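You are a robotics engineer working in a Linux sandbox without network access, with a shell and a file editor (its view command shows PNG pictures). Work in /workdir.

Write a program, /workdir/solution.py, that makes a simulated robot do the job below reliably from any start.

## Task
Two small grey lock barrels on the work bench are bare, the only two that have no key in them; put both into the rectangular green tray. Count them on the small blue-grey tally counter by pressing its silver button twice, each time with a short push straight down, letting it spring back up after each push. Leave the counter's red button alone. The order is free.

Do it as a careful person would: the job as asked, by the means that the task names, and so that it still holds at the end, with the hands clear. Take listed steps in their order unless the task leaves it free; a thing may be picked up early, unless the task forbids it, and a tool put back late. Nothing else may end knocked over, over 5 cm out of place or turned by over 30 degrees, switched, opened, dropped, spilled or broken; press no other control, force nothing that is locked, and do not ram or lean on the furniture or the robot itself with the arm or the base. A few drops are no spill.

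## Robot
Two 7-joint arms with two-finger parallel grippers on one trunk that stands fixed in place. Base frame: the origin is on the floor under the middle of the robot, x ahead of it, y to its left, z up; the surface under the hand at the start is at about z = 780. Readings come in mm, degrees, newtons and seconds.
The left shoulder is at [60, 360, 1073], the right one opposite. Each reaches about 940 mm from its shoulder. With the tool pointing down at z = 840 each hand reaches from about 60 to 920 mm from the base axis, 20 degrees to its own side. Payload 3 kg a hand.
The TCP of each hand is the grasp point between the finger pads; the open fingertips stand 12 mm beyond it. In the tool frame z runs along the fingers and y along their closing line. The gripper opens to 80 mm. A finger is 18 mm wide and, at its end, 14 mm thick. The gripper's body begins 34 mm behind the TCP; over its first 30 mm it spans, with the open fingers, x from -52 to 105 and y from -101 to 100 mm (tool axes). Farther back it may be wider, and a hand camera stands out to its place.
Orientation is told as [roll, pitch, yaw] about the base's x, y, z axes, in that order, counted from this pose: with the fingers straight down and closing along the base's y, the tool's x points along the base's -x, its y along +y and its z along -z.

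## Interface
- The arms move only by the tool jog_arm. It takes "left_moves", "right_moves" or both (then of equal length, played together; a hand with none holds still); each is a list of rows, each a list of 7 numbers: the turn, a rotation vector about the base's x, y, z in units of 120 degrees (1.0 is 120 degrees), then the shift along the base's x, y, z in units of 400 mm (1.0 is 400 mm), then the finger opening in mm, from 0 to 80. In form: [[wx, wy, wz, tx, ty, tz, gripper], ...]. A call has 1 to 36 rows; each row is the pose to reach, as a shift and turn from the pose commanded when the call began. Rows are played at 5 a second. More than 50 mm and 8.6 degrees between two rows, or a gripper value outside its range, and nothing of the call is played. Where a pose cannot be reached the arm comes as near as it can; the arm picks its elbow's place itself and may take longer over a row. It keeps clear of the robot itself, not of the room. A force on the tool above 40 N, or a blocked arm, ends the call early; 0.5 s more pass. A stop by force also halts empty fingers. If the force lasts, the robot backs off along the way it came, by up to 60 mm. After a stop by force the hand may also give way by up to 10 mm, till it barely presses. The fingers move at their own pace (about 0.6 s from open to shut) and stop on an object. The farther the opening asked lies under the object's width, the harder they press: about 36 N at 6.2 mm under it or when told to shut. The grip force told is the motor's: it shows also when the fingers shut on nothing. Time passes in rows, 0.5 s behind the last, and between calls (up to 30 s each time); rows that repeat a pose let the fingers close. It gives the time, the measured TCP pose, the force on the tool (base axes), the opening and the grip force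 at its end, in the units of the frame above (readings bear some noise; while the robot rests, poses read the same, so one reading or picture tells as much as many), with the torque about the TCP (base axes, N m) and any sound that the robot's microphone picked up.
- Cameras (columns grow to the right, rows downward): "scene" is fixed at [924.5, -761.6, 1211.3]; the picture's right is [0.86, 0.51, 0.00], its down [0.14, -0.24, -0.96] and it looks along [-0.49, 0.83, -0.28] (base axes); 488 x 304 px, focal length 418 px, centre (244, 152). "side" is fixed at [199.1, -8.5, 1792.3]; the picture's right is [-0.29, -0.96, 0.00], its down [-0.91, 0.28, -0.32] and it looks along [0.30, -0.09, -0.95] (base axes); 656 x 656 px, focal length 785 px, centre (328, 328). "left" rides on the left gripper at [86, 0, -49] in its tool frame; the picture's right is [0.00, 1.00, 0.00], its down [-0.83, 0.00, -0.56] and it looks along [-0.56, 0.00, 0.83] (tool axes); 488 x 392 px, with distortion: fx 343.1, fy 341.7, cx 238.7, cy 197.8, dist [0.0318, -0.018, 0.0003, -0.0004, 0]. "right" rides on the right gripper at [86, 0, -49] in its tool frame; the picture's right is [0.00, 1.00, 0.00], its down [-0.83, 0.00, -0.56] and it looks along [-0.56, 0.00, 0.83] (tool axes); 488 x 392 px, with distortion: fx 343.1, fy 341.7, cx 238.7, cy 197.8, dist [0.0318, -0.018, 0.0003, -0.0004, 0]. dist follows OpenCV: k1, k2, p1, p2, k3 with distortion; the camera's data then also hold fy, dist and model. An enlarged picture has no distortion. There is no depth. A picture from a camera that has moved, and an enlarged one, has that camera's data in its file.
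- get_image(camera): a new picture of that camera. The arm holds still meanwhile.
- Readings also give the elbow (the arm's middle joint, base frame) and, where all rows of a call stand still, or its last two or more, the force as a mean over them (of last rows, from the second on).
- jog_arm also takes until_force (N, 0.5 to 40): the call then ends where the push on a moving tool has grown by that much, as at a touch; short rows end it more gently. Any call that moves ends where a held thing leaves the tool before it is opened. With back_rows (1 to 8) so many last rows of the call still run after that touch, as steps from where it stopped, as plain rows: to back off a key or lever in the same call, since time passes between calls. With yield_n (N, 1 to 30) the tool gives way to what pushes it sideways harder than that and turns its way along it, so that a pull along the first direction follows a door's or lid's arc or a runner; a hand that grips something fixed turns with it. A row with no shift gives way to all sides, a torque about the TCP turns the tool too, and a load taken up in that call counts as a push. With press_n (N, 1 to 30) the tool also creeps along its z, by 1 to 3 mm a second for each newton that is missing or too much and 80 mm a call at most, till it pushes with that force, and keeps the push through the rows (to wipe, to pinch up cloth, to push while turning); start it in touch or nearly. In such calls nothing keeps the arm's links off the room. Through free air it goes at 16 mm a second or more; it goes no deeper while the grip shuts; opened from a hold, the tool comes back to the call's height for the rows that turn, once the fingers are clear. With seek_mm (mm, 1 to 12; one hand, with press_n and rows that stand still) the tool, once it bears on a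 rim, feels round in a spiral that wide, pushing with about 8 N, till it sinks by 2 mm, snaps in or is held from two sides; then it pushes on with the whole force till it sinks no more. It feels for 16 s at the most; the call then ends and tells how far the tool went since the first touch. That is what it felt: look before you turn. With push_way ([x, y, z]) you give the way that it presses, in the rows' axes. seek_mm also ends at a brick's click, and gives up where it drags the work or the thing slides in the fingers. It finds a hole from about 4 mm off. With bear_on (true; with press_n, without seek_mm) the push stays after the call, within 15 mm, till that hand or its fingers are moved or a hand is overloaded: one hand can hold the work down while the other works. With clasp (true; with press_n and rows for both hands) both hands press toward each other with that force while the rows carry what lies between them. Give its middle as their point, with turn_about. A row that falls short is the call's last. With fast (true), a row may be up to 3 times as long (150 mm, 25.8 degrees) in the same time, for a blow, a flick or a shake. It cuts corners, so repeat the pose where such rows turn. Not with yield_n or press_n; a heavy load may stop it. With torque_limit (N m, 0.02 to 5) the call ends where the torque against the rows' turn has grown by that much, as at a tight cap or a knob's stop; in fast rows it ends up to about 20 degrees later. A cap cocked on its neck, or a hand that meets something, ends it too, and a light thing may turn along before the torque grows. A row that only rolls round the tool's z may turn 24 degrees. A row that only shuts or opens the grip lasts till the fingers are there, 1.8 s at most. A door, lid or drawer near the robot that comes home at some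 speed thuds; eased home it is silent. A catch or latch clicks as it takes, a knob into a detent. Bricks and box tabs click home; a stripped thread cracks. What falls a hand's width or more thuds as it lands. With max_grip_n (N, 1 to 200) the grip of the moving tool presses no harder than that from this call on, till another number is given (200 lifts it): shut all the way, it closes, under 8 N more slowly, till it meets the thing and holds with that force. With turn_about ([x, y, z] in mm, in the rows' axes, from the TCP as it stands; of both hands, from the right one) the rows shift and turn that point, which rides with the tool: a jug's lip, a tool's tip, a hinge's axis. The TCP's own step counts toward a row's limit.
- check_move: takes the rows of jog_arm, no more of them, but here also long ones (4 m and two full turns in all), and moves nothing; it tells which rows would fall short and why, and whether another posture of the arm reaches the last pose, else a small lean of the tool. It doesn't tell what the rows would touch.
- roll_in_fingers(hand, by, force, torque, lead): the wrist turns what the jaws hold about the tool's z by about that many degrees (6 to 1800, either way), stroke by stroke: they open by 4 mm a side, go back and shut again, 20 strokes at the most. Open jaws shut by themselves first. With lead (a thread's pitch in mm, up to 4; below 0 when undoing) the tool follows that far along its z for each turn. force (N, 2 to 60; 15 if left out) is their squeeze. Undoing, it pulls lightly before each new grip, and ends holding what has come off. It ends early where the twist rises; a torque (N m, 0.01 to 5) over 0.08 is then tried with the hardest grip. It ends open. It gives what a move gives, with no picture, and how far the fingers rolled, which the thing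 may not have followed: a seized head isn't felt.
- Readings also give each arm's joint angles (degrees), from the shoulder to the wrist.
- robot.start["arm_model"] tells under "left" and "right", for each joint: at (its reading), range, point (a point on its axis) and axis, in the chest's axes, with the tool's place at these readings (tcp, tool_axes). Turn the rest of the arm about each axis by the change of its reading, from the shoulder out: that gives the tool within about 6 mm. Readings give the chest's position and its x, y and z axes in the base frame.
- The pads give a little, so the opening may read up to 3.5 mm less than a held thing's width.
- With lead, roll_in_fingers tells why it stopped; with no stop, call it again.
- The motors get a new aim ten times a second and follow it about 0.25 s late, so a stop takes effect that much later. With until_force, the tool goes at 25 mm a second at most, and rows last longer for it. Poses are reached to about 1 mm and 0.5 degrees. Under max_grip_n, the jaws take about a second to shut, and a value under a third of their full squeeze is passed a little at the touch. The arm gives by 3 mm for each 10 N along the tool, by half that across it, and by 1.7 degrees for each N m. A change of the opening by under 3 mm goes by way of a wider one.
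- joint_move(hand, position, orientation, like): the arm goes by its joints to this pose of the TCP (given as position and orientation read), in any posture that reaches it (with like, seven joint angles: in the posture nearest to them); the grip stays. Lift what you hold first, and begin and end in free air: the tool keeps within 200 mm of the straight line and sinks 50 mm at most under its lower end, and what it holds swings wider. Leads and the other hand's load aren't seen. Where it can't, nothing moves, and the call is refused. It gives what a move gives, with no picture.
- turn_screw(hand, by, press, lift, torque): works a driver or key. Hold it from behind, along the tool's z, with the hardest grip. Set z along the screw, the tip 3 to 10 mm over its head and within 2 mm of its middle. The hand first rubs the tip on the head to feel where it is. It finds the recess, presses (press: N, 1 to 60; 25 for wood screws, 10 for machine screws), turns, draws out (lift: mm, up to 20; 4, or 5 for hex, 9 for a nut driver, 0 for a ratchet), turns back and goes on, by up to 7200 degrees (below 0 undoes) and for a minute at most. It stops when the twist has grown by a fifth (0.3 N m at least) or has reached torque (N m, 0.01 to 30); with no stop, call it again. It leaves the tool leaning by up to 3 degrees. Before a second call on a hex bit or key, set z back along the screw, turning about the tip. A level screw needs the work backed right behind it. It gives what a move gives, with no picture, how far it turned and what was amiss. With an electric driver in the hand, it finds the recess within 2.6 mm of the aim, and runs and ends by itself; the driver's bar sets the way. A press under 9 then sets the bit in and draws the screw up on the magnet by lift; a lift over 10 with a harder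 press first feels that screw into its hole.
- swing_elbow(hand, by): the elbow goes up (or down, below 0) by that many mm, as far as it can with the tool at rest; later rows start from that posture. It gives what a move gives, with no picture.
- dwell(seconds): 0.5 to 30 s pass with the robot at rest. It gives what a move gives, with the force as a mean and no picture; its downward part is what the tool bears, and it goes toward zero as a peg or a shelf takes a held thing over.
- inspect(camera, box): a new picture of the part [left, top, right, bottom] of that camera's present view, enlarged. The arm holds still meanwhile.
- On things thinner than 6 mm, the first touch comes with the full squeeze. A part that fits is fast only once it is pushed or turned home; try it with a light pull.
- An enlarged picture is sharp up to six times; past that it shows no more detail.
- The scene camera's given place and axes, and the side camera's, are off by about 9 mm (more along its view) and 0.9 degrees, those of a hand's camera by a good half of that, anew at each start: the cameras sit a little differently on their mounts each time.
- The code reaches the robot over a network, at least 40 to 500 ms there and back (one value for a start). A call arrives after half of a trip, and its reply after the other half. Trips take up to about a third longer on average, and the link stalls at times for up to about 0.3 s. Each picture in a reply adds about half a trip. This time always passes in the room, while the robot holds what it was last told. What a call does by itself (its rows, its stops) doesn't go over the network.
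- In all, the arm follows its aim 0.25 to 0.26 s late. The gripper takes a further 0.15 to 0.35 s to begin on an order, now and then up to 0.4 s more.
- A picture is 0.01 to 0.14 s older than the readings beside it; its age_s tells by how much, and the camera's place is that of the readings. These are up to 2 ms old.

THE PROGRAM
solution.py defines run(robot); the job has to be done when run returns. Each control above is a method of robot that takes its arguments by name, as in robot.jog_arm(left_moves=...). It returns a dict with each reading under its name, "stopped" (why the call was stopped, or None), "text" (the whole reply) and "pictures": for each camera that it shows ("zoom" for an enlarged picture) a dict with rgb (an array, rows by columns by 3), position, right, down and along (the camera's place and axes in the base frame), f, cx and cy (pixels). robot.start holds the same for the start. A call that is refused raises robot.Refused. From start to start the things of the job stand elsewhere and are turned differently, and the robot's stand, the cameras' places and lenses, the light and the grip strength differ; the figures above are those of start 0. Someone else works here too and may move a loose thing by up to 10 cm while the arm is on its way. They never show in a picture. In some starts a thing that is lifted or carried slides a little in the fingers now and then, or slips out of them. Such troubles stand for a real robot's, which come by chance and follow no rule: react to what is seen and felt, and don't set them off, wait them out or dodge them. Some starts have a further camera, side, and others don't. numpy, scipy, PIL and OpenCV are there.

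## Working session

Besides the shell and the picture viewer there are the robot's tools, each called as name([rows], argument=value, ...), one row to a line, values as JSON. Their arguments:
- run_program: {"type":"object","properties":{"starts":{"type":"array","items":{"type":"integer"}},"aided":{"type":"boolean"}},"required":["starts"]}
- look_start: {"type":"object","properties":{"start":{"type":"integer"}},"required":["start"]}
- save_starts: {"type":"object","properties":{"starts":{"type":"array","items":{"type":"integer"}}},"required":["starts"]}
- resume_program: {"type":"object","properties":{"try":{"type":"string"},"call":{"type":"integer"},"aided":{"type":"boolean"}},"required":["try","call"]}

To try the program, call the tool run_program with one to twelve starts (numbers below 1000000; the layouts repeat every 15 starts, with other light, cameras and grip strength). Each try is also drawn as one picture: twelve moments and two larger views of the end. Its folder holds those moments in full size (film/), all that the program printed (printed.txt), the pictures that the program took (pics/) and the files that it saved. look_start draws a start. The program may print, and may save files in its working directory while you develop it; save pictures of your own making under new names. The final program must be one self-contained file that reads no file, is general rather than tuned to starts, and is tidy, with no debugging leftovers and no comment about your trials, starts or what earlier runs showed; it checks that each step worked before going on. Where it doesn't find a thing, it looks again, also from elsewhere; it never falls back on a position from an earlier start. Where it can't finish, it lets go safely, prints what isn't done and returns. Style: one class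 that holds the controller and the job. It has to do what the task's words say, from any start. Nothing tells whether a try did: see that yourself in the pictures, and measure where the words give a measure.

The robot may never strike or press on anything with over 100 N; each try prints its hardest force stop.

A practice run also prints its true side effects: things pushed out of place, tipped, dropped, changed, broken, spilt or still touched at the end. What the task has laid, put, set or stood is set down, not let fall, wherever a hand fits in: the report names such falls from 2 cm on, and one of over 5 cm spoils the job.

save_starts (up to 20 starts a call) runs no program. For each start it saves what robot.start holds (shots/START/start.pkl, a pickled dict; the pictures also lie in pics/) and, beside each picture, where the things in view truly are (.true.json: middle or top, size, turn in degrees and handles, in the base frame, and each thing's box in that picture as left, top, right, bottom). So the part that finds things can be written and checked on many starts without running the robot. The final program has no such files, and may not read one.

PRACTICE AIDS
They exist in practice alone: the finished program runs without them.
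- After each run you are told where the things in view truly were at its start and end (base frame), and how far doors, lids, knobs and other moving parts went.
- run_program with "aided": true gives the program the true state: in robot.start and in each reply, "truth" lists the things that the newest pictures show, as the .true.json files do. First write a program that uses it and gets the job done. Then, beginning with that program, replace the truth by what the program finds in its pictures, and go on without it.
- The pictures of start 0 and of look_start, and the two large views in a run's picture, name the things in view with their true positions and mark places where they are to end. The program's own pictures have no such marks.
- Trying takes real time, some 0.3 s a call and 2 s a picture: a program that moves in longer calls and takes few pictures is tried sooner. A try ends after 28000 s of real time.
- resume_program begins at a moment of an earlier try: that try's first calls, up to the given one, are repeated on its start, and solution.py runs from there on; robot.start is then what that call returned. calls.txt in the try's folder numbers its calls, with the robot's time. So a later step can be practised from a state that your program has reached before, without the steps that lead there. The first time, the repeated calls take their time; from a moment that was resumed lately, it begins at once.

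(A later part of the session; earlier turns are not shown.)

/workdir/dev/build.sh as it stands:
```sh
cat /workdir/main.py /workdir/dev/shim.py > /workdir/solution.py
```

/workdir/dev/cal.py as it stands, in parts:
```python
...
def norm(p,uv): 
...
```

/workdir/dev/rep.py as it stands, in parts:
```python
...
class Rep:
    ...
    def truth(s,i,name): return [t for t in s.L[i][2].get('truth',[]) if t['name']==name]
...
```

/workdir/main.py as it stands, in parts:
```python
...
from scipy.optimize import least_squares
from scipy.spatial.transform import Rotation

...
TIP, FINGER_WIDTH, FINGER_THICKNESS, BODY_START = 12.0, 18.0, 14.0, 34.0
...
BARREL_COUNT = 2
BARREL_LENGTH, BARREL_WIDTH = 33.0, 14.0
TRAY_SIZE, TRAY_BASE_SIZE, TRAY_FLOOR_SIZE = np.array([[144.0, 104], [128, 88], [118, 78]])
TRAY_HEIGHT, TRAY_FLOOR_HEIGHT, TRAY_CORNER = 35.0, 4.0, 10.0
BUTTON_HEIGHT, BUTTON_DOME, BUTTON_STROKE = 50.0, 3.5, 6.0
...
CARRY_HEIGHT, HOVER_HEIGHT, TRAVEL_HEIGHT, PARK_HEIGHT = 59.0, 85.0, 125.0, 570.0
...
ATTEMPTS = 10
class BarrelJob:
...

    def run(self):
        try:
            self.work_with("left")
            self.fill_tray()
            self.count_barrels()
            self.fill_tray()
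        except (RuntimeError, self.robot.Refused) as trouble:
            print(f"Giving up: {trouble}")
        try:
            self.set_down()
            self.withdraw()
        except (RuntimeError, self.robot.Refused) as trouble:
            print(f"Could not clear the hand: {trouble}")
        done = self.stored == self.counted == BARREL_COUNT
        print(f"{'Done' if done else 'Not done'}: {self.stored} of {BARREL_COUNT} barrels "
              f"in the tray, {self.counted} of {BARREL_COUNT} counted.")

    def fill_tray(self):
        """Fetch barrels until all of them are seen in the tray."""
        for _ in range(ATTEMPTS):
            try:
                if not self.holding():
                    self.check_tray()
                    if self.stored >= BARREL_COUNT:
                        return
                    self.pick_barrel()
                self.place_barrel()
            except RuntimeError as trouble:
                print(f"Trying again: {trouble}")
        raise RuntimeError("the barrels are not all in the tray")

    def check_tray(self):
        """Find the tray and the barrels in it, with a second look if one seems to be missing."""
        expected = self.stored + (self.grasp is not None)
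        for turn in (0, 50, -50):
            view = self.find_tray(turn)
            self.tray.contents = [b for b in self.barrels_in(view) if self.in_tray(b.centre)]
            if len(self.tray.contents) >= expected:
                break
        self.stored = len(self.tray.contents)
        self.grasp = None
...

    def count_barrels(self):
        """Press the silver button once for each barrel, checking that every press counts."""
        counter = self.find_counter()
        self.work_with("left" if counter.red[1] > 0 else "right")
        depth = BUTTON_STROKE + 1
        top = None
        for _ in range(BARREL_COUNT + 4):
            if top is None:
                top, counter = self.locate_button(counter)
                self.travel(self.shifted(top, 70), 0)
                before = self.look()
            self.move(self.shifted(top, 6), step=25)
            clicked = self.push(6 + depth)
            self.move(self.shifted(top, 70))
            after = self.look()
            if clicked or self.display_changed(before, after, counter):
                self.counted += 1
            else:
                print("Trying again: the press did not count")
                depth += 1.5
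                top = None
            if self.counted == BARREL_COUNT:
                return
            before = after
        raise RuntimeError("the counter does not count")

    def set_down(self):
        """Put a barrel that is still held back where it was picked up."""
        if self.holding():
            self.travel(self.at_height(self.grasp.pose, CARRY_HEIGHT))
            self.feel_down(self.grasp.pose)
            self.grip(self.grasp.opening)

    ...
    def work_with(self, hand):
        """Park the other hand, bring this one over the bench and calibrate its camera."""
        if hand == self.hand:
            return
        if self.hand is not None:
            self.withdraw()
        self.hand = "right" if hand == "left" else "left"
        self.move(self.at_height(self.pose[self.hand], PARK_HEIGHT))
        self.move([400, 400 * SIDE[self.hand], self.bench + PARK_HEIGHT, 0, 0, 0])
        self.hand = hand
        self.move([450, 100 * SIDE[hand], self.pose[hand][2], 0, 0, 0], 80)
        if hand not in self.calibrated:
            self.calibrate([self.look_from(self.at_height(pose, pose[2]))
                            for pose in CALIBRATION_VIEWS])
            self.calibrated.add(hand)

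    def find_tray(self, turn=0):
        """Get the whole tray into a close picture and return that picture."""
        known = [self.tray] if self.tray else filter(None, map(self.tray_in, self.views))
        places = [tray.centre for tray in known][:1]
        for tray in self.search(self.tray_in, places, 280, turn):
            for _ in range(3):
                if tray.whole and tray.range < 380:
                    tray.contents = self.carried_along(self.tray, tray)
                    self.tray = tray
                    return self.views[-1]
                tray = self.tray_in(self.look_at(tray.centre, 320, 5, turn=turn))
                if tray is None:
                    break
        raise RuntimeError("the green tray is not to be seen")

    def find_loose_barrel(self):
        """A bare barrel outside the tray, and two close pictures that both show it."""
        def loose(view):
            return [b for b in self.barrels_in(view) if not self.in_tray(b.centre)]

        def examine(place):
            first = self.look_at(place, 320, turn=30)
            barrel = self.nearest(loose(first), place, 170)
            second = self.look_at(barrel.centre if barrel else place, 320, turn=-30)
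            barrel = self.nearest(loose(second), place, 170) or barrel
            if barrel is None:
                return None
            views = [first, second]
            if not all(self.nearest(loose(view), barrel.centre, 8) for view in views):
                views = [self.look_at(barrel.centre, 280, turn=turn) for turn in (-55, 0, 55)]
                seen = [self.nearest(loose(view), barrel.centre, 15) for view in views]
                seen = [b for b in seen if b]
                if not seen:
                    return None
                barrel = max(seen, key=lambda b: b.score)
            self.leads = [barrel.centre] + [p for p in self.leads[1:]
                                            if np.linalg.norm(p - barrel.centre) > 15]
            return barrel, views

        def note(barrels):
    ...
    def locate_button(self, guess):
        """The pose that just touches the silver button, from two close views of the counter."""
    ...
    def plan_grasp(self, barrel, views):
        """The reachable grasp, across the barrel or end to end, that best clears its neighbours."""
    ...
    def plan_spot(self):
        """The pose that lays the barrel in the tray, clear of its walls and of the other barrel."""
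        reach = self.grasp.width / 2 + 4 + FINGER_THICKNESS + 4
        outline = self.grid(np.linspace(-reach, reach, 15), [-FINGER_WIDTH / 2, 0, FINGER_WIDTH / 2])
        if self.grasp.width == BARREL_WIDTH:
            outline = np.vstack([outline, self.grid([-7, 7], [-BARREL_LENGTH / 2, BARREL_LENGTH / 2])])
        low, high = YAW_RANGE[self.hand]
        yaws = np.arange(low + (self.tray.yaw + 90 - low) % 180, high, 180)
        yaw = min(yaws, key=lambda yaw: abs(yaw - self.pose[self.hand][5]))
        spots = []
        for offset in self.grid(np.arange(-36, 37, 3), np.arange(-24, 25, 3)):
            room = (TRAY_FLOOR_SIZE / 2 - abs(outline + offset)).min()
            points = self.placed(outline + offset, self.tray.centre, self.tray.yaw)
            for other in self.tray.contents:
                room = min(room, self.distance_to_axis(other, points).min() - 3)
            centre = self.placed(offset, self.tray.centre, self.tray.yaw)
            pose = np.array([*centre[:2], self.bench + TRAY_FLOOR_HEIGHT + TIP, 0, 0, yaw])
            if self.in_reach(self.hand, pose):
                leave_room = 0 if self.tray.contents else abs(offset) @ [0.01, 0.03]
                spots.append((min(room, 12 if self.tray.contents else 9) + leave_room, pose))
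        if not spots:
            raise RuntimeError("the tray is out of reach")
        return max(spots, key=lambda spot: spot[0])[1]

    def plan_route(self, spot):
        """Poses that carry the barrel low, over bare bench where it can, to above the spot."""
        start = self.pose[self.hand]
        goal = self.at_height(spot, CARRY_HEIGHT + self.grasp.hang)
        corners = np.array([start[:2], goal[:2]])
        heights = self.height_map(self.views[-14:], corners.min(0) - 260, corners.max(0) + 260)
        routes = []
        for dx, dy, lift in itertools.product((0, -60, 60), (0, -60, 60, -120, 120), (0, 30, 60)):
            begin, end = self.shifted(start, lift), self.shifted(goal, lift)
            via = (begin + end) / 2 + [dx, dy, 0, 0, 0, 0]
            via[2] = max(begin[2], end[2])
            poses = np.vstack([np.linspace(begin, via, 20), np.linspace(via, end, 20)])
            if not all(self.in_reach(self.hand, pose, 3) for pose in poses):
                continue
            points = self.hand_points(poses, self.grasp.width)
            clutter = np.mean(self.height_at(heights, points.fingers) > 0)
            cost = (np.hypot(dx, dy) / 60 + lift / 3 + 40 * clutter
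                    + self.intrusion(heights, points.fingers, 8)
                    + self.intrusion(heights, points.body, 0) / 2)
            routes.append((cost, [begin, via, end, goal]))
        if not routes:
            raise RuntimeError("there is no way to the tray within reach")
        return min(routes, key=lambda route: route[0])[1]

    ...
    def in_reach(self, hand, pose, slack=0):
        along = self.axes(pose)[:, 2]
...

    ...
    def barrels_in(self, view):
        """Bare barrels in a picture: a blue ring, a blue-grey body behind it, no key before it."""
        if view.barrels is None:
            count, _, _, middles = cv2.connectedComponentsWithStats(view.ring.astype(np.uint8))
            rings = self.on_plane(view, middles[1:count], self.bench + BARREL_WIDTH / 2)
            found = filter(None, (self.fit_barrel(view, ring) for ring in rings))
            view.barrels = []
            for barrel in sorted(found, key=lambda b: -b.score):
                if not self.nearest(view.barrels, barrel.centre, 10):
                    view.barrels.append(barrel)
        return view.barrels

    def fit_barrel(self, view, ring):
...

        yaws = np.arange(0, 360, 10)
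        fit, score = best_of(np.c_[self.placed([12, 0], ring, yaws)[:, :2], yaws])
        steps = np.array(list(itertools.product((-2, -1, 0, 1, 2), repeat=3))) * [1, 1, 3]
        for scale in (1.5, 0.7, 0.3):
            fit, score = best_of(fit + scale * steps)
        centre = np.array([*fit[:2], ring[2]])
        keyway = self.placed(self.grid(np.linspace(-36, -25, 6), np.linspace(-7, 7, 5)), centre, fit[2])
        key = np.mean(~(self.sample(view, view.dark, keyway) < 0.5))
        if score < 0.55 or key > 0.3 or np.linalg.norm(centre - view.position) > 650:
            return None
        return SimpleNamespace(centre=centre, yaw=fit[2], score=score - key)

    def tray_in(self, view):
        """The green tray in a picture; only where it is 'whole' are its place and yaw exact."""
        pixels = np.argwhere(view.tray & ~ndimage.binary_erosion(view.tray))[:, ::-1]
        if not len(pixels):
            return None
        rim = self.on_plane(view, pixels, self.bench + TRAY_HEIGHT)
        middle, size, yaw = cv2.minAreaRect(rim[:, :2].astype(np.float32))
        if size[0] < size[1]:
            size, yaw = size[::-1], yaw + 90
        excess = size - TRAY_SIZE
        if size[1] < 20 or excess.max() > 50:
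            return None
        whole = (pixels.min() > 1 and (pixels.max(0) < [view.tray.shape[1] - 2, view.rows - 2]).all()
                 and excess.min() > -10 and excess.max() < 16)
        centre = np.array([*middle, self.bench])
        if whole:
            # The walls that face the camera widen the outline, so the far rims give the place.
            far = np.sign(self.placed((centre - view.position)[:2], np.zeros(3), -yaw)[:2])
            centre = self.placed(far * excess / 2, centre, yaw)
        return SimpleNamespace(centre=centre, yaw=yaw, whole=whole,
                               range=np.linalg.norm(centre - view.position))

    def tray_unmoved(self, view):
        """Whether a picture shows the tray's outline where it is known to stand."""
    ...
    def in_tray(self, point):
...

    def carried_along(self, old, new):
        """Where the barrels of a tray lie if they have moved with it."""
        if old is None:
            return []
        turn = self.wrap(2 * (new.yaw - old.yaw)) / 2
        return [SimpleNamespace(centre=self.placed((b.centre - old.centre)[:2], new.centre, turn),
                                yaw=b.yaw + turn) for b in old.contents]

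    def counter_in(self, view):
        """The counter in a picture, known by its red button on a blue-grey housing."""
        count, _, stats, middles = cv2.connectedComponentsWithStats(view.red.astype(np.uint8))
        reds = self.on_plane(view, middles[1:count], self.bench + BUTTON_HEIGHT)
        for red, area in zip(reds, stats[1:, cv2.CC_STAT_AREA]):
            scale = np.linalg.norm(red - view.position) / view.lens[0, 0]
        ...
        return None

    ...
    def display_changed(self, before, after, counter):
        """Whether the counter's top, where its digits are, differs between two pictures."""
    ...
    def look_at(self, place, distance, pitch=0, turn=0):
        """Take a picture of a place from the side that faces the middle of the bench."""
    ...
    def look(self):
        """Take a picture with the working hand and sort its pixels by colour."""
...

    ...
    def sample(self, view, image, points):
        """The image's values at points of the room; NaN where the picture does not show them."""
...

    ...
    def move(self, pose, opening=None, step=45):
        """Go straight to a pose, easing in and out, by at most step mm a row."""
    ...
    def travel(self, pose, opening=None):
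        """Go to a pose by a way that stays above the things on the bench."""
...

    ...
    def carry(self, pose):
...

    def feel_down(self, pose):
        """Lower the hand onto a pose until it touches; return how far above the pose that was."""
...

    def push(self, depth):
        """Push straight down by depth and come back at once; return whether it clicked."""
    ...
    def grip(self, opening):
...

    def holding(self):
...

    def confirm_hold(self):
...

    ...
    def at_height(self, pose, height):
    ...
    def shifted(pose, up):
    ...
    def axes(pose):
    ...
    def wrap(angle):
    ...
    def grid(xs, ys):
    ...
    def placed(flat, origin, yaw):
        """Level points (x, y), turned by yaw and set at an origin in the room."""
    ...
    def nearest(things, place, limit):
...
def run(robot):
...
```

View /workdir/dev/a.png

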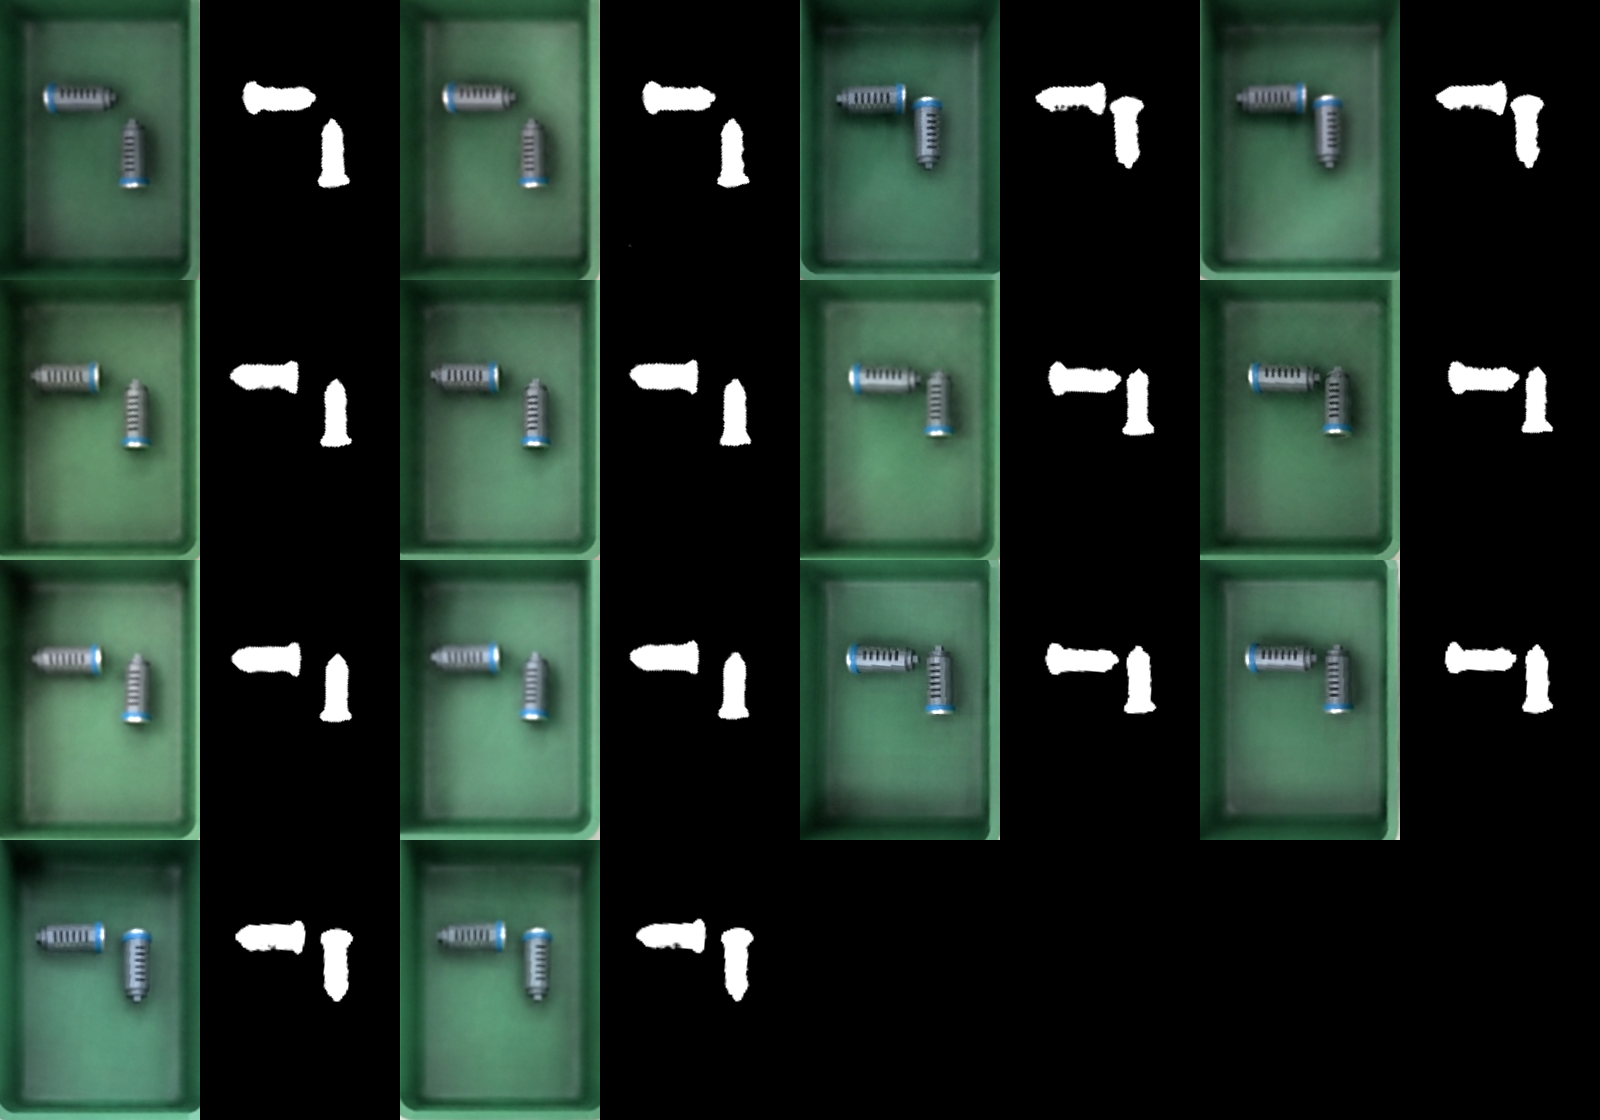

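```bash
cd /workdir && python3 - <<'E'
s=open('main.py').read()
def rep(a,b):
    global s
    assert s.count(a)==1,(a,s.count(a)); s=s.replace(a,b)
def cut(a,b,new):
    global s
    i=s.index(a); j=s.index(b,i); s=s[:i]+new+s[j:]

cut("    def run(self):","    def count_barrels(self):",'''    def run(self):
        for step in (self.fill_tray, self.set_down, self.count_barrels,
                     self.fill_tray, self.set_down, self.withdraw):
            try:
                step()
            except (RuntimeError, self.robot.Refused) as trouble:
                print(f"Could not {step.__name__.replace('_', ' ')}: {trouble}")
        done = self.stored == self.counted == BARREL_COUNT
        print(f"{'Done' if done else 'Not done'}: {self.stored} of {BARREL_COUNT} barrels "
              f"in the tray, {self.counted} of {BARREL_COUNT} counted.")

    def fill_tray(self):
        """Fetch barrels until all of them are seen in the tray."""
        for _ in range(ATTEMPTS):
            try:
                self.work_with(self.hand or "left")
                if not self.holding():
                    self.check_tray()
                    if self.stored >= BARREL_COUNT:
                        return
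                    self.pick_barrel()
                self.place_barrel()
            except RuntimeError as trouble:
                print(f"Trying again: {trouble}")
        raise RuntimeError("the barrels are not all in the tray")

    def check_tray(self):
        """Count the barrels in the tray, with more looks if one seems to be missing."""
        expected = self.stored + (self.grasp is not None)
        for turn in (0, 50, -50):
            self.find_tray(turn)
            if self.tray.count >= expected:
                break
        self.stored = self.tray.count
        self.grasp = None

    def pick_barrel(self):
        barrel, views = self.find_loose_barrel()
        grasp = self.plan_grasp(barrel, views)
        self.work_with(grasp.hand)
        self.travel(self.at_height(grasp.pose, HOVER_HEIGHT), grasp.opening)
        seen = self.nearest(self.barrels_in(self.look()), barrel.centre, 10)
        if seen is None or abs(self.wrap(seen.yaw - barrel.yaw)) > 20:
            raise RuntimeError("the barrel no longer lies as it did")
        closing = self.axes(grasp.pose)[:, 1]
        grasp.pose[:3] += closing * (closing @ (seen.centre - barrel.centre))

        self.move(self.shifted(grasp.pose, 45), step=25)
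        gap = self.feel_down(grasp.pose)
        if gap > 5:
            self.failed_grasps.append(grasp.pose)
            raise RuntimeError(f"the hand met something {gap:.0f} mm above the barrel's place")
        self.move(self.shifted(self.pose[self.hand], 1))
        width = self.grip(0)
        if abs(width - grasp.width) > 5:
            self.failed_grasps.append(grasp.pose)
            self.grip(grasp.opening)
            raise RuntimeError(f"the fingers shut to {width:.0f} mm, which is not the barrel")
        self.grasp = grasp
        self.leads.pop(0)

    def place_barrel(self):
        spot = self.plan_spot()
        for pose in self.plan_route(spot):
            self.carry(pose)
        if not (self.tray.settled or self.tray_unmoved(self.look())):
            self.find_tray_again()
            raise RuntimeError("the tray did not look as it should from close by")
        gap = self.feel_down(spot)
        self.confirm_hold()
        if gap > 16 + self.grasp.hang:
            self.find_tray()
            raise RuntimeError(f"the hand met something {gap:.0f} mm above the tray's floor")
        self.grip(self.grasp.width + 7)

''')
rep('''        if not (self.tray.settled or self.tray_unmoved(self.look())):
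            self.find_tray_again()
''','''        if not (self.tray.confirmed or self.tray_unmoved(self.look())):
            supposed = self.tray
            self.find_tray()
            self.tray.confirmed = np.linalg.norm(self.tray.centre - supposed.centre) < 4
''')
cut("        depth = BUTTON_STROKE + 1\n","    def set_down(self):",'''        depth = BUTTON_STROKE + 1
        top = None
        for _ in range(BARREL_COUNT + 5):
            if top is None:
                top, counter = self.locate_button(counter)
                self.travel(self.shifted(top, 70), 0)
                view = self.look()
            seen = self.counter_in(view)
            if seen is None or np.linalg.norm((seen.red - counter.red)[:2]) > 6:
                print("Trying again: the counter is not where it was")
                top = None
                continue
            self.move(self.shifted(top, 6), step=25)
            clicked = self.push(6 + depth)
            self.move(self.shifted(top, 70))
            before, view = view, self.look()
            if clicked or self.display_changed(before, view, counter):
                self.counted += 1
            else:
                print("Trying again: the press did not count")
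                depth += 1.5
                top = None
            if self.counted == BARREL_COUNT:
                return
        raise RuntimeError("the counter does not count")

''')
rep("        if hand == self.hand:\n            return\n","        if hand == self.hand and hand in self.calibrated:\n            return\n")
rep('''        """Get the whole tray into a close picture and return that picture."""''','''        """Get the whole tray into a close picture, and note its place and what lies in it."""''')
rep('''                    tray.contents = self.carried_along(self.tray, tray)
                    self.tray = tray
                    return self.views[-1]
''','''                    tray.taken, tray.count = self.contents_of(tray, self.views[-1])
                    self.tray = tray
                    return
''')
cut("    def carried_along(self","    def counter_in(self",'''    def contents_of(self, tray, view):
        """The points of the tray's floor that barrels cover, and how many barrels these are."""
        xs, ys = (np.arange(-half, half) for half in TRAY_BASE_SIZE / 2)
        flat = self.grid(xs, ys)
        level = tray.centre + [0, 0, TRAY_FLOOR_HEIGHT + BARREL_WIDTH / 2]
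        steel = self.sample(view, view.steel, self.placed(flat, level, tray.yaw)) > 0.5
        labels, _ = ndimage.label(ndimage.grey_closing(steel.reshape(len(xs), -1), 3))
        shares = np.bincount(labels.ravel())[1:] / (0.9 * BARREL_LENGTH * BARREL_WIDTH)
        return flat[steel], sum(max(1, round(share)) for share in shares if share > 0.25)

''')
rep("return SimpleNamespace(centre=centre, yaw=yaw, whole=whole,\n","return SimpleNamespace(centre=centre, yaw=yaw, whole=whole, confirmed=False,\n")
rep("return [b for b in self.barrels_in(view) if not self.in_tray(b.centre)]","return [b for b in self.barrels_in(view) if b.keyless and not self.in_tray(b.centre)]")
cut("            views = [first, second]\n","            self.leads = [barrel.centre]",'''            views = [first, second]
            seen = [self.nearest(loose(view), barrel.centre, 8) for view in views]
            if not all(seen):
                views = [self.look_at(barrel.centre, 280, turn=turn) for turn in (-55, 0, 55)]
                seen = [self.nearest(loose(view), barrel.centre, 15) for view in views]
            seen = [b for b in seen if b]
            if not seen:
                return None
            turns = [self.wrap(b.yaw - seen[-1].yaw) for b in seen]
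            barrel = SimpleNamespace(centre=np.median([b.centre for b in seen], axis=0),
                                     yaw=seen[-1].yaw + np.median(turns))
''')
cut("        spots = []\n","        if not spots:",'''        taken = KDTree(self.tray.taken) if self.tray.count else None
        spots = []
        for offset in self.grid(np.arange(-36, 37, 2), np.arange(-24, 25, 2)):
            room = (TRAY_FLOOR_SIZE / 2 - abs(outline + offset)).min()
            if taken:
                merit = min(room, taken.query(outline + offset)[0].min())
            else:
                # The first barrel goes toward a corner, to leave room for the second.
                merit = min(room, 6) + abs(offset) @ [0.01, 0.03]
            centre = self.placed(offset, self.tray.centre, self.tray.yaw)
            pose = np.array([*centre[:2], self.bench + TRAY_FLOOR_HEIGHT + TIP, 0, 0, yaw])
            if self.in_reach(self.hand, pose):
                spots.append((merit, pose))
''')
rep("from scipy.spatial.transform","from scipy.spatial import KDTree\nfrom scipy.spatial.transform")
rep('''            begin, end = self.shifted(start, lift), self.shifted(goal, lift)
''','''            end = self.shifted(goal, lift)
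            begin = self.shifted(start, max(0, end[2] - start[2]))
''')
rep('''        """Bare barrels in a picture: a blue ring, a blue-grey body behind it, no key before it."""''','''        """The barrels in a picture: a blue ring with a blue-grey body behind it."""''')
cut("        key = np.mean(~(self.sample(view, view.dark, keyway) < 0.5))","    def tray_in(self",'''        free = self.sample(view, ~view.dark & (view.steel < 0.5), keyway) > 0.5
        if score < 0.55 or np.linalg.norm(centre - view.position) > 650:
            return None
        return SimpleNamespace(centre=centre, yaw=fit[2], score=score, keyless=free.mean() > 0.7)

''')
rep("np.array([[144.0, 104], [128, 88], [118, 78]])","np.array([[144.0, 104], [128, 88], [120, 80]])")
open('main.py','w').write(s)
E
cat > dev/chk.py <<'E'
import sys; sys.path.insert(0,'/workdir/dev')
from rep import *
import os
for r in sys.argv[1:]:
    R=Rep(r); J=R.J; o=''; fp=''; n=0; miss=''
    for i in R.pics:
        v=R.v(i); tag=R.L[i][0]; J.hand=v.hand
        T=R.truth(i,'lock barrel')
        for b in J.barrels_in(v):
            if b.keyless:
                if not T or min(np.linalg.norm(b.centre[:2]-t['centre'][:2]) for t in T)>8: fp+=f' {i}:{b.centre[:2]}{b.score:.2f}'
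                else: n+=1
        if 'examine' in tag and not any(b.keyless for b in J.barrels_in(v)): miss+=f' {i}'
        if tag.endswith('pick_barrel>look') and not J.barrels_in(v): miss+=f' h{i}'
        if 'find_tray' in tag:
            t=J.tray_in(v)
            if t and t.whole: tk,c=J.contents_of(t,v); J.tray=t; o+=f' {c}({len(tk)})'
            else: o+=' -'
        if tag.endswith('place_barrel>look'): o+=' U' if J.tray_unmoved(v) else ' MOVED'
    print(r,'ok',n,'FP',fp,'miss',miss,'tray',o[:150])
E
python3 dev/chk.py 007_start0 007_start4 008_start{1,2,3,5,6,7}
```

```text
007_start0 ok 19 FP  miss  tray  0(0) U 1(411) U 2(770) 2(759)
007_start4 ok 19 FP  miss  tray  0(0) U 1(393) U 2(773) 2(781)
008_start1 ok 20 FP  miss  tray  0(0) U 1(393) U 2(732) 2(772)
008_start2 ok 19 FP  miss  tray  0(0) U 1(395) U 2(750) 2(722)
008_start3 ok 20 FP  miss  tray  0(0) U 1(421) U 2(774) 2(769)
008_start5 ok 21 FP  miss  tray  0(0) 0(0) U 1(379) U 2(766) 2(738)
008_start6 ok 20 FP  miss  tray  0(0) U 1(408) U 2(832) 2(802)
008_start7 ok 8 FP  miss  tray  0(0) U 0(0) U 0(0) U 0(0) U 0(0) U 0(0) U 0(0) U 0(0) U 0(0) U 0(0) U 0(0)
```

```bash
cd /workdir && sed -i 's/(0.9 \* BARREL_LENGTH/(0.85 * BARREL_LENGTH/; s/            if taken:/            if taken is not None:/' main.py && sh dev/build.sh
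```

```text
(no output)
```

run_program(starts=[7,8,9,10,11,12,13,14], aided=true)

```text
start 7: the program ran to its end; ended at 202 s after 94 calls; force stops 0; side effects: none; picture: runs/009_start7/film.png
truly, at the start (base frame, mm): lock barrel middle [784.0, 33.0, 786.0], turned -150.0 degrees; parts tray middle [348.0, -86.0, 797.0], turned 105.0 degrees; lock barrel middle [529.0, -57.0, 786.0], turned 87.0 degrees; count key middle [504.0, -343.0, 830.0], slid to -0.0 (shut 0.0, open 6.0); zero key middle [504.0, -314.0, 830.0], slid to -0.0 (shut 0.0, open 6.0); desk lamp middle [365.0, -601.0, 1008.0], turned 145.0 degrees; lock set middle [597.0, -302.0, 786.0], turned -95.0 degrees; lock set middle [597.0, -403.0, 786.0], turned 95.0 degrees; lock set middle [645.0, -86.0, 789.0], turned 150.0 degrees
truly, at the end (base frame, mm): lock barrel middle [332.0, -103.0, 790.0], turned -74.0 degrees; parts tray middle [348.0, -86.0, 797.0], turned 105.0 degrees; lock barrel middle [371.0, -106.0, 790.0], turned -164.0 degrees; count key middle [504.0, -343.0, 830.0], slid to -0.0 (shut 0.0, open 6.0); zero key middle [504.0, -314.0, 830.0], slid to -0.0 (shut 0.0, open 6.0); lock set middle [645.0, -86.0, 789.0], turned 150.0 degrees; key pair middle [694.0, -148.0, 809.0], turned 79.0 degrees; lock set middle [700.0, -201.0, 812.0], turned -51.0 degrees; lock set middle [704.0, -128.0, 799.0], turned 4.0 degrees; lock set middle [687.0, -186.0, 794.0], turned -80.0 degrees; key pair middle [724.0, -144.0, 803.0], turned 29.0 degrees; lock set middle [597.0, -302.0, 786.0], turned -95.0 degrees; lock set middle [713.0, -132.0, 788.0], turned 97.0 degrees; lock set middle [703.0, -237.0, 804.0], turned -3.0 degrees; key pair middle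 [707.0, -204.0, 786.0], turned -71.0 degrees; key pair middle [728.0, -98.0, 792.0], turned -164.0 degrees
truly, parts that move: count key slides from 0 (shut) to 6 (open) mm: -0 at the start, -0 to -0 on the way, -0 at the end; zero key slides from 0 (shut) to 6 (open) mm: -0 at the start, -0 to -0 on the way, -0 at the end
94 Done: 2 of 2 barrels in the tray, 2 of 2 counted.

start 8: the program ran to its end; ended at 160 s after 88 calls; force stops 0; side effects: none; picture: runs/009_start8/film.png
truly, at the start (base frame, mm): lock barrel middle [784.0, 83.0, 786.0], turned -150.0 degrees; parts tray middle [457.0, -150.0, 797.0], turned 51.0 degrees; lock barrel middle [529.0, -7.0, 786.0], turned 87.0 degrees; count key middle [504.0, -293.0, 830.0], slid to -0.0 (shut 0.0, open 6.0); zero key middle [504.0, -264.0, 830.0], slid to -0.0 (shut 0.0, open 6.0); lock set middle [597.0, -252.0, 786.0], turned -95.0 degrees; lock set middle [597.0, -353.0, 786.0], turned 95.0 degrees; desk lamp middle [365.0, -551.0, 1008.0], turned 145.0 degrees; lock set middle [645.0, -36.0, 789.0], turned 150.0 degrees; key pair middle [708.0, -316.0, 801.0], turned -11.0 degrees; lock set middle [704.0, -78.0, 799.0], turned 4.0 degrees; lock set middle [700.0, -151.0, 812.0], turned -51.0 degrees; key pair middle [694.0, -98.0, 809.0], turned 79.0 degrees; key pair middle [694.0, -212.0, 793.0], turned -53.0 degrees; lock set middle [703.0, -187.0, 804.0], turned -3.0 degrees; lock set middle [719.0, -250.0, 802.0], turned 28.0 degrees
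truly, at the end (base frame, mm): lock barrel middle [439.0, -141.0, 790.0], turned -128.0 degrees; parts tray middle [457.0, -150.0, 797.0], turned 51.0 degrees; lock barrel middle [454.0, -178.0, 790.0], turned 140.0 degrees; count key middle [504.0, -293.0, 830.0], slid to -0.0 (shut 0.0, open 6.0); zero key middle [504.0, -264.0, 830.0], slid to -0.0 (shut 0.0, open 6.0); lock set middle [645.0, -36.0, 789.0], turned 150.0 degrees; key pair middle [694.0, -98.0, 809.0], turned 79.0 degrees; lock set middle [597.0, -252.0, 786.0], turned -95.0 degrees; lock set middle [700.0, -151.0, 812.0], turned -51.0 degrees; lock set middle [687.0, -136.0, 794.0], turned -80.0 degrees; lock set middle [704.0, -78.0, 799.0], turned 4.0 degrees; key pair middle [724.0, -94.0, 803.0], turned 29.0 degrees; lock set middle [703.0, -187.0, 804.0], turned -3.0 degrees; key pair middle [694.0, -212.0, 793.0], turned -53.0 degrees; key pair middle [707.0, -154.0, 786.0], turned -71.0 degrees; lock set middle [713.0, -82.0, 788.0], turned 97.0 degrees
truly, parts that move: count key slides from 0 (shut) to 6 (open) mm: -0 at the start, -0 to -0 on the way, -0 at the end; zero key slides from 0 (shut) to 6 (open) mm: -0 at the start, -0 to -0 on the way, -0 at the end
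88 Done: 2 of 2 barrels in the tray, 2 of 2 counted.

start 9: the program ran to its end; ended at 190 s after 94 calls; force stops 0; side effects: none; picture: runs/009_start9/film.png
truly, at the start (base frame, mm): lock barrel middle [784.0, 33.0, 786.0], turned -150.0 degrees; parts tray middle [430.0, -184.0, 797.0], turned 70.0 degrees; lock barrel middle [529.0, -57.0, 786.0], turned 87.0 degrees; count key middle [504.0, -343.0, 830.0], slid to -0.0 (shut 0.0, open 6.0); zero key middle [504.0, -314.0, 830.0], slid to -0.0 (shut 0.0, open 6.0); lock set middle [645.0, -86.0, 789.0], turned 150.0 degrees; lock set middle [704.0, -128.0, 799.0], turned 4.0 degrees; key pair middle [694.0, -148.0, 809.0], turned 79.0 degrees; key pair middle [728.0, -98.0, 792.0], turned -164.0 degrees; key pair middle [724.0, -144.0, 803.0], turned 29.0 degrees; lock set middle [768.0, -101.0, 804.0], turned 179.0 degrees; lock set middle [713.0, -132.0, 788.0], turned 97.0 degrees; lock set middle [777.0, -122.0, 831.0], turned -107.0 degrees; lock set middle [597.0, -302.0, 786.0], turned -95.0 degrees; lock set middle [779.0, -117.0, 818.0], turned 143.0 degrees; lock set middle [687.0, -186.0, 794.0], turned -80.0 degrees
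truly, at the end (base frame, mm): lock barrel middle [404.0, -192.0, 790.0], turned -109.0 degrees; parts tray middle [430.0, -184.0, 797.0], turned 70.0 degrees; lock barrel middle [435.0, -210.0, 790.0], turned 159.0 degrees; count key middle [504.0, -343.0, 830.0], slid to -0.0 (shut 0.0, open 6.0); zero key middle [504.0, -314.0, 830.0], slid to -0.0 (shut 0.0, open 6.0); lock set middle [645.0, -86.0, 789.0], turned 150.0 degrees; key pair middle [694.0, -148.0, 809.0], turned 79.0 degrees; lock set middle [700.0, -201.0, 812.0], turned -51.0 degrees; lock set middle [704.0, -128.0, 799.0], turned 4.0 degrees; lock set middle [687.0, -186.0, 794.0], turned -80.0 degrees; key pair middle [724.0, -144.0, 803.0], turned 29.0 degrees; lock set middle [597.0, -302.0, 786.0], turned -95.0 degrees; lock set middle [713.0, -132.0, 788.0], turned 97.0 degrees; lock set middle [703.0, -237.0, 804.0], turned -3.0 degrees; key pair middle [707.0, -204.0, 786.0], turned -71.0 degrees; key pair middle [694.0, -262.0, 793.0], turned -53.0 degrees
truly, parts that move: count key slides from 0 (shut) to 6 (open) mm: -0 at the start, -0 to -0 on the way, -0 at the end; zero key slides from 0 (shut) to 6 (open) mm: -0 at the start, -0 to -0 on the way, -0 at the end
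94 Done: 2 of 2 barrels in the tray, 2 of 2 counted.

start 10: the program ran to its end; ended at 163 s after 88 calls; force stops 0; side effects: none; picture: runs/009_start10/film.png
truly, at the start (base frame, mm): lock barrel middle [834.0, 133.0, 786.0], turned -150.0 degrees; parts tray middle [381.0, 14.0, 797.0], turned -86.0 degrees; lock barrel middle [579.0, 43.0, 786.0], turned 87.0 degrees; count key middle [554.0, -243.0, 830.0], slid to -0.0 (shut 0.0, open 6.0); lock set middle [695.0, 14.0, 789.0], turned 150.0 degrees; zero key middle [554.0, -214.0, 830.0], slid to -0.0 (shut 0.0, open 6.0); lock set middle [647.0, -302.0, 786.0], turned 95.0 degrees; key pair middle [744.0, -47.0, 809.0], turned 79.0 degrees; lock set middle [754.0, -28.0, 799.0], turned 4.0 degrees; key pair middle [758.0, -265.0, 801.0], turned -11.0 degrees; lock set middle [647.0, -202.0, 786.0], turned -95.0 degrees; key pair middle [774.0, -43.0, 803.0], turned 29.0 degrees; lock set middle [737.0, -86.0, 794.0], turned -80.0 degrees; key pair middle [780.0, -272.0, 801.0], turned 82.0 degrees; lock set middle [763.0, -31.0, 788.0], turned 97.0 degrees; key pair middle [778.0, 2.0, 792.0], turned -164.0 degrees
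truly, at the end (base frame, mm): lock barrel middle [365.0, 34.0, 790.0], turned -176.0 degrees; parts tray middle [381.0, 14.0, 797.0], turned -86.0 degrees; lock barrel middle [398.0, -8.0, 790.0], turned -177.0 degrees; count key middle [554.0, -243.0, 830.0], slid to -0.0 (shut 0.0, open 6.0); zero key middle [554.0, -214.0, 830.0], slid to -0.0 (shut 0.0, open 6.0); lock set middle [647.0, -202.0, 786.0], turned -95.0 degrees; lock set middle [695.0, 14.0, 789.0], turned 150.0 degrees; lock set middle [750.0, -101.0, 812.0], turned -51.0 degrees; key pair middle [744.0, -47.0, 809.0], turned 79.0 degrees; lock set middle [737.0, -86.0, 794.0], turned -80.0 degrees; lock set middle [753.0, -136.0, 804.0], turned -3.0 degrees; lock set middle [647.0, -302.0, 786.0], turned 95.0 degrees; key pair middle [744.0, -161.0, 793.0], turned -53.0 degrees; lock set middle [754.0, -28.0, 799.0], turned 4.0 degrees; key pair middle [774.0, -43.0, 803.0], turned 29.0 degrees; key pair middle [753.0, -194.0, 789.0], turned -29.0 degrees
truly, parts that move: count key slides from 0 (shut) to 6 (open) mm: -0 at the start, -0 to -0 on the way, -0 at the end; zero key slides from 0 (shut) to 6 (open) mm: -0 at the start, -0 to -0 on the way, -0 at the end
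88 Done: 2 of 2 barrels in the tray, 2 of 2 counted.

start 11: the program ran to its end; ended at 180 s after 94 calls; force stops 0; side effects: none; picture: runs/009_start11/film.png
truly, at the start (base frame, mm): lock barrel middle [784.0, 33.0, 786.0], turned -150.0 degrees; parts tray middle [381.0, -177.0, 797.0], turned -47.0 degrees; lock barrel middle [529.0, -57.0, 786.0], turned 87.0 degrees; count key middle [504.0, -343.0, 830.0], slid to -0.0 (shut 0.0, open 6.0); grease pump middle [607.0, 750.0, 976.0], slid to -0.0 (shut 0.0, open 22.0); sample key middle [560.0, 440.0, 855.0], turned 90.0 degrees; test lock middle [560.0, 446.0, 832.0], turned to 0.0 degrees (shut 0.0, open 90.0); key middle [538.0, 602.0, 807.0], turned 92.0 degrees; zero key middle [504.0, -314.0, 830.0], slid to -0.0 (shut 0.0, open 6.0); spare key middle [533.0, 608.0, 809.0], turned to -8.0 degrees (shut -14.0, open 150.0); parts tray middle [565.0, 575.0, 797.0], turned 178.0 degrees; key middle [598.0, 595.0, 792.0], turned 52.0 degrees; spare key middle [599.0, 608.0, 798.0], turned to 0.6 degrees (shut -40.0, open 150.0); jar lid middle [715.0, 590.0, 859.0], turned 70.0 degrees; desk lamp middle [365.0, -600.0, 1008.0], turned 145.0 degrees; lock set middle [597.0, -302.0, 786.0], turned -95.0 degrees
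truly, at the end (base frame, mm): lock barrel middle [371.0, -196.0, 790.0], turned 136.0 degrees; parts tray middle [381.0, -177.0, 797.0], turned -47.0 degrees; lock barrel middle [409.0, -183.0, 790.0], turned 43.0 degrees; count key middle [504.0, -343.0, 830.0], slid to -0.0 (shut 0.0, open 6.0); zero key middle [504.0, -314.0, 830.0], slid to -0.0 (shut 0.0, open 6.0); lock set middle [645.0, -86.0, 789.0], turned 150.0 degrees; key pair middle [694.0, -148.0, 809.0], turned 79.0 degrees; lock set middle [700.0, -201.0, 812.0], turned -51.0 degrees; lock set middle [704.0, -128.0, 799.0], turned 4.0 degrees; lock set middle [687.0, -186.0, 794.0], turned -80.0 degrees; key pair middle [724.0, -143.0, 803.0], turned 29.0 degrees; lock set middle [597.0, -302.0, 786.0], turned -95.0 degrees; lock set middle [713.0, -131.0, 788.0], turned 97.0 degrees; lock set middle [703.0, -236.0, 804.0], turned -3.0 degrees; key pair middle [707.0, -204.0, 786.0], turned -71.0 degrees; key pair middle [729.0, -98.0, 792.0], turned -164.0 degrees
truly, parts that move: count key slides from 0 (shut) to 6 (open) mm: -0 at the start, -0 to -0 on the way, -0 at the end; grease pump slides from 0 (shut) to 22 (open) mm: -0 at the start, -0 to -0 on the way, -0 at the end; test lock turns from 0 (shut) to 90 (open) degrees: 0 at the start, 0 to 0 on the way, 0 at the end; zero key slides from 0 (shut) to 6 (open) mm: -0 at the start, -0 to -0 on the way, -0 at the end; spare key turns from -14 (shut) to 150 (open) degrees: -8 at the start, -8 to -8 on the way, -8 at the end; spare key turns from -40 (shut) to 150 (open) degrees: 0.6 at the start, 0.6 to 0.6 on the way, 0.6 at the end
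94 Done: 2 of 2 barrels in the tray, 2 of 2 counted.

start 12: the program ran to its end; ended at 171 s after 88 calls; force stops 0; side effects: none; picture: runs/009_start12/film.png
truly, at the start (base frame, mm): lock barrel middle [784.0, 83.0, 786.0], turned -150.0 degrees; parts tray middle [440.0, -187.0, 797.0], turned 17.0 degrees; lock barrel middle [529.0, -7.0, 786.0], turned 87.0 degrees; count key middle [504.0, -293.0, 830.0], slid to -0.0 (shut 0.0, open 6.0); sample key middle [560.0, 490.0, 855.0], turned 90.0 degrees; test lock middle [560.0, 496.0, 832.0], turned to 0.0 degrees (shut 0.0, open 90.0); grease pump middle [607.0, 800.0, 976.0], slid to -0.0 (shut 0.0, open 22.0); key middle [538.0, 652.0, 807.0], turned 91.0 degrees; spare key middle [533.0, 658.0, 809.0], turned to -8.0 degrees (shut -14.0, open 150.0); zero key middle [504.0, -264.0, 830.0], slid to -0.0 (shut 0.0, open 6.0); parts tray middle [565.0, 625.0, 797.0], turned 178.0 degrees; key middle [598.0, 645.0, 792.0], turned 52.0 degrees; spare key middle [599.0, 658.0, 798.0], turned to 0.6 degrees (shut -40.0, open 150.0); lock set middle [597.0, -353.0, 786.0], turned 95.0 degrees; jar lid middle [715.0, 640.0, 859.0], turned 70.0 degrees; desk lamp middle [365.0, -551.0, 1008.0], turned 145.0 degrees
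truly, at the end (base frame, mm): lock barrel middle [428.0, -171.0, 790.0], turned -164.0 degrees; parts tray middle [440.0, -187.0, 797.0], turned 17.0 degrees; lock barrel middle [421.0, -209.0, 790.0], turned 105.0 degrees; count key middle [504.0, -293.0, 830.0], slid to -0.0 (shut 0.0, open 6.0); zero key middle [504.0, -264.0, 830.0], slid to -0.0 (shut 0.0, open 6.0); lock set middle [645.0, -36.0, 789.0], turned 150.0 degrees; key pair middle [694.0, -98.0, 809.0], turned 79.0 degrees; lock set middle [597.0, -252.0, 786.0], turned -95.0 degrees; lock set middle [700.0, -151.0, 812.0], turned -51.0 degrees; lock set middle [687.0, -136.0, 794.0], turned -80.0 degrees; lock set middle [704.0, -78.0, 799.0], turned 4.0 degrees; key pair middle [724.0, -94.0, 803.0], turned 29.0 degrees; lock set middle [703.0, -187.0, 804.0], turned -3.0 degrees; key pair middle [694.0, -212.0, 793.0], turned -53.0 degrees; key pair middle [707.0, -154.0, 786.0], turned -71.0 degrees; lock set middle [713.0, -82.0, 788.0], turned 97.0 degrees
truly, parts that move: count key slides from 0 (shut) to 6 (open) mm: -0 at the start, -0 to -0 on the way, -0 at the end; test lock turns from 0 (shut) to 90 (open) degrees: 0 at the start, 0 to 0 on the way, 0 at the end; grease pump slides from 0 (shut) to 22 (open) mm: -0 at the start, -0 to -0 on the way, -0 at the end; spare key turns from -14 (shut) to 150 (open) degrees: -8 at the start, -8 to -8 on the way, -8 at the end; zero key slides from 0 (shut) to 6 (open) mm: -0 at the start, -0 to -0 on the way, -0 at the end; spare key turns from -40 (shut) to 150 (open) degrees: 0.6 at the start, 0.6 to 0.6 on the way, 0.6 at the end; spare key turns from -30 (shut) to 150 (open) degrees: -0 at the start, -0 to -0 on the way, -0 at the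 end
88 Done: 2 of 2 barrels in the tray, 2 of 2 counted.

start 13: the program ran to its end; ended at 167 s after 88 calls; force stops 0; side effects: none; picture: runs/009_start13/film.png
truly, at the start (base frame, mm): lock barrel middle [784.0, 83.0, 786.0], turned -150.0 degrees; parts tray middle [333.0, -214.0, 797.0], turned 126.0 degrees; lock barrel middle [529.0, -7.0, 786.0], turned 87.0 degrees; count key middle [504.0, -293.0, 830.0], slid to -0.0 (shut 0.0, open 6.0); zero key middle [504.0, -264.0, 830.0], slid to -0.0 (shut 0.0, open 6.0); lock set middle [645.0, -36.0, 789.0], turned 150.0 degrees; lock set middle [704.0, -78.0, 799.0], turned 4.0 degrees; lock set middle [777.0, -72.0, 831.0], turned -107.0 degrees; key pair middle [694.0, -98.0, 809.0], turned 79.0 degrees; desk lamp middle [365.0, -551.0, 1008.0], turned 145.0 degrees; key pair middle [724.0, -94.0, 803.0], turned 29.0 degrees; lock set middle [779.0, -67.0, 818.0], turned 143.0 degrees; lock set middle [768.0, -51.0, 804.0], turned 179.0 degrees; key pair middle [728.0, -48.0, 792.0], turned -164.0 degrees; lock set middle [713.0, -82.0, 788.0], turned 97.0 degrees; lock set middle [687.0, -136.0, 794.0], turned -80.0 degrees
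truly, at the end (base frame, mm): lock barrel middle [321.0, -231.0, 790.0], turned 128.0 degrees; parts tray middle [333.0, -214.0, 797.0], turned 126.0 degrees; lock barrel middle [360.0, -223.0, 790.0], turned 34.0 degrees; count key middle [504.0, -293.0, 830.0], slid to -0.0 (shut 0.0, open 6.0); zero key middle [504.0, -264.0, 830.0], slid to -0.0 (shut 0.0, open 6.0); lock set middle [645.0, -36.0, 789.0], turned 150.0 degrees; key pair middle [694.0, -98.0, 809.0], turned 79.0 degrees; lock set middle [597.0, -252.0, 786.0], turned -95.0 degrees; lock set middle [700.0, -151.0, 812.0], turned -51.0 degrees; lock set middle [687.0, -136.0, 794.0], turned -80.0 degrees; lock set middle [704.0, -78.0, 799.0], turned 4.0 degrees; key pair middle [724.0, -94.0, 803.0], turned 29.0 degrees; lock set middle [703.0, -187.0, 804.0], turned -3.0 degrees; key pair middle [694.0, -212.0, 793.0], turned -53.0 degrees; key pair middle [707.0, -154.0, 786.0], turned -71.0 degrees; lock set middle [713.0, -82.0, 788.0], turned 97.0 degrees
truly, parts that move: count key slides from 0 (shut) to 6 (open) mm: -0 at the start, -0 to -0 on the way, -0 at the end; zero key slides from 0 (shut) to 6 (open) mm: -0 at the start, -0 to -0 on the way, -0 at the end
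88 Done: 2 of 2 barrels in the tray, 2 of 2 counted.

start 14: the program ran to its end; ended at 170 s after 88 calls; force stops 0; side effects: none; picture: runs/009_start14/film.png
truly, at the start (base frame, mm): lock barrel middle [784.0, 83.0, 786.0], turned -150.0 degrees; parts tray middle [364.0, -216.0, 797.0], turned 7.0 degrees; lock barrel middle [529.0, -7.0, 786.0], turned 87.0 degrees; count key middle [504.0, -293.0, 830.0], slid to -0.0 (shut 0.0, open 6.0); sample key middle [560.0, 490.0, 855.0], turned 90.0 degrees; zero key middle [504.0, -264.0, 830.0], slid to -0.0 (shut 0.0, open 6.0); test lock middle [560.0, 496.0, 832.0], turned to 0.0 degrees (shut 0.0, open 90.0); grease pump middle [607.0, 800.0, 976.0], slid to -0.0 (shut 0.0, open 22.0); lock set middle [597.0, -353.0, 786.0], turned 95.0 degrees; key middle [538.0, 652.0, 807.0], turned 91.0 degrees; spare key middle [533.0, 658.0, 809.0], turned to -8.0 degrees (shut -14.0, open 150.0); lock set middle [597.0, -252.0, 786.0], turned -95.0 degrees; key pair middle [708.0, -316.0, 801.0], turned -11.0 degrees; parts tray middle [565.0, 625.0, 797.0], turned 178.0 degrees; key middle [598.0, 645.0, 792.0], turned 52.0 degrees; key pair middle [730.0, -323.0, 801.0], turned 82.0 degrees
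truly, at the end (base frame, mm): lock barrel middle [366.0, -201.0, 790.0], turned -172.0 degrees; parts tray middle [365.0, -218.0, 797.0], turned 7.0 degrees; lock barrel middle [341.0, -237.0, 790.0], turned 97.0 degrees; count key middle [504.0, -293.0, 830.0], slid to -0.0 (shut 0.0, open 6.0); zero key middle [504.0, -264.0, 830.0], slid to -0.0 (shut 0.0, open 6.0); lock set middle [645.0, -36.0, 789.0], turned 150.0 degrees; key pair middle [694.0, -98.0, 809.0], turned 79.0 degrees; lock set middle [597.0, -252.0, 786.0], turned -95.0 degrees; lock set middle [700.0, -151.0, 812.0], turned -51.0 degrees; lock set middle [687.0, -136.0, 794.0], turned -80.0 degrees; lock set middle [704.0, -78.0, 799.0], turned 4.0 degrees; key pair middle [724.0, -94.0, 803.0], turned 29.0 degrees; lock set middle [703.0, -187.0, 804.0], turned -3.0 degrees; key pair middle [694.0, -212.0, 793.0], turned -53.0 degrees; key pair middle [707.0, -154.0, 786.0], turned -71.0 degrees; lock set middle [713.0, -82.0, 788.0], turned 97.0 degrees
truly, parts that move: count key slides from 0 (shut) to 6 (open) mm: -0 at the start, -0 to -0 on the way, -0 at the end; zero key slides from 0 (shut) to 6 (open) mm: -0 at the start, -0 to -0 on the way, -0 at the end; test lock turns from 0 (shut) to 90 (open) degrees: 0 at the start, 0 to 0 on the way, 0 at the end; grease pump slides from 0 (shut) to 22 (open) mm: -0 at the start, -0 to -0 on the way, -0 at the end; spare key turns from -14 (shut) to 150 (open) degrees: -8 at the start, -8 to -8 on the way, -8 at the end; spare key turns from -14 (shut) to 150 (open) degrees: -8 at the start, -8 to -8 on the way, -8 at the end; spare key turns from -40 (shut) to 150 (open) degrees: 0.6 at the start, 0.6 to 0.6 on the way, 0.6 at the end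; spare key turns from -30 (shut) to 150 (open) degrees: -0 at the start, -0 to -0 on the way, -0 at the end
88 Done: 2 of 2 barrels in the tray, 2 of 2 counted.
```

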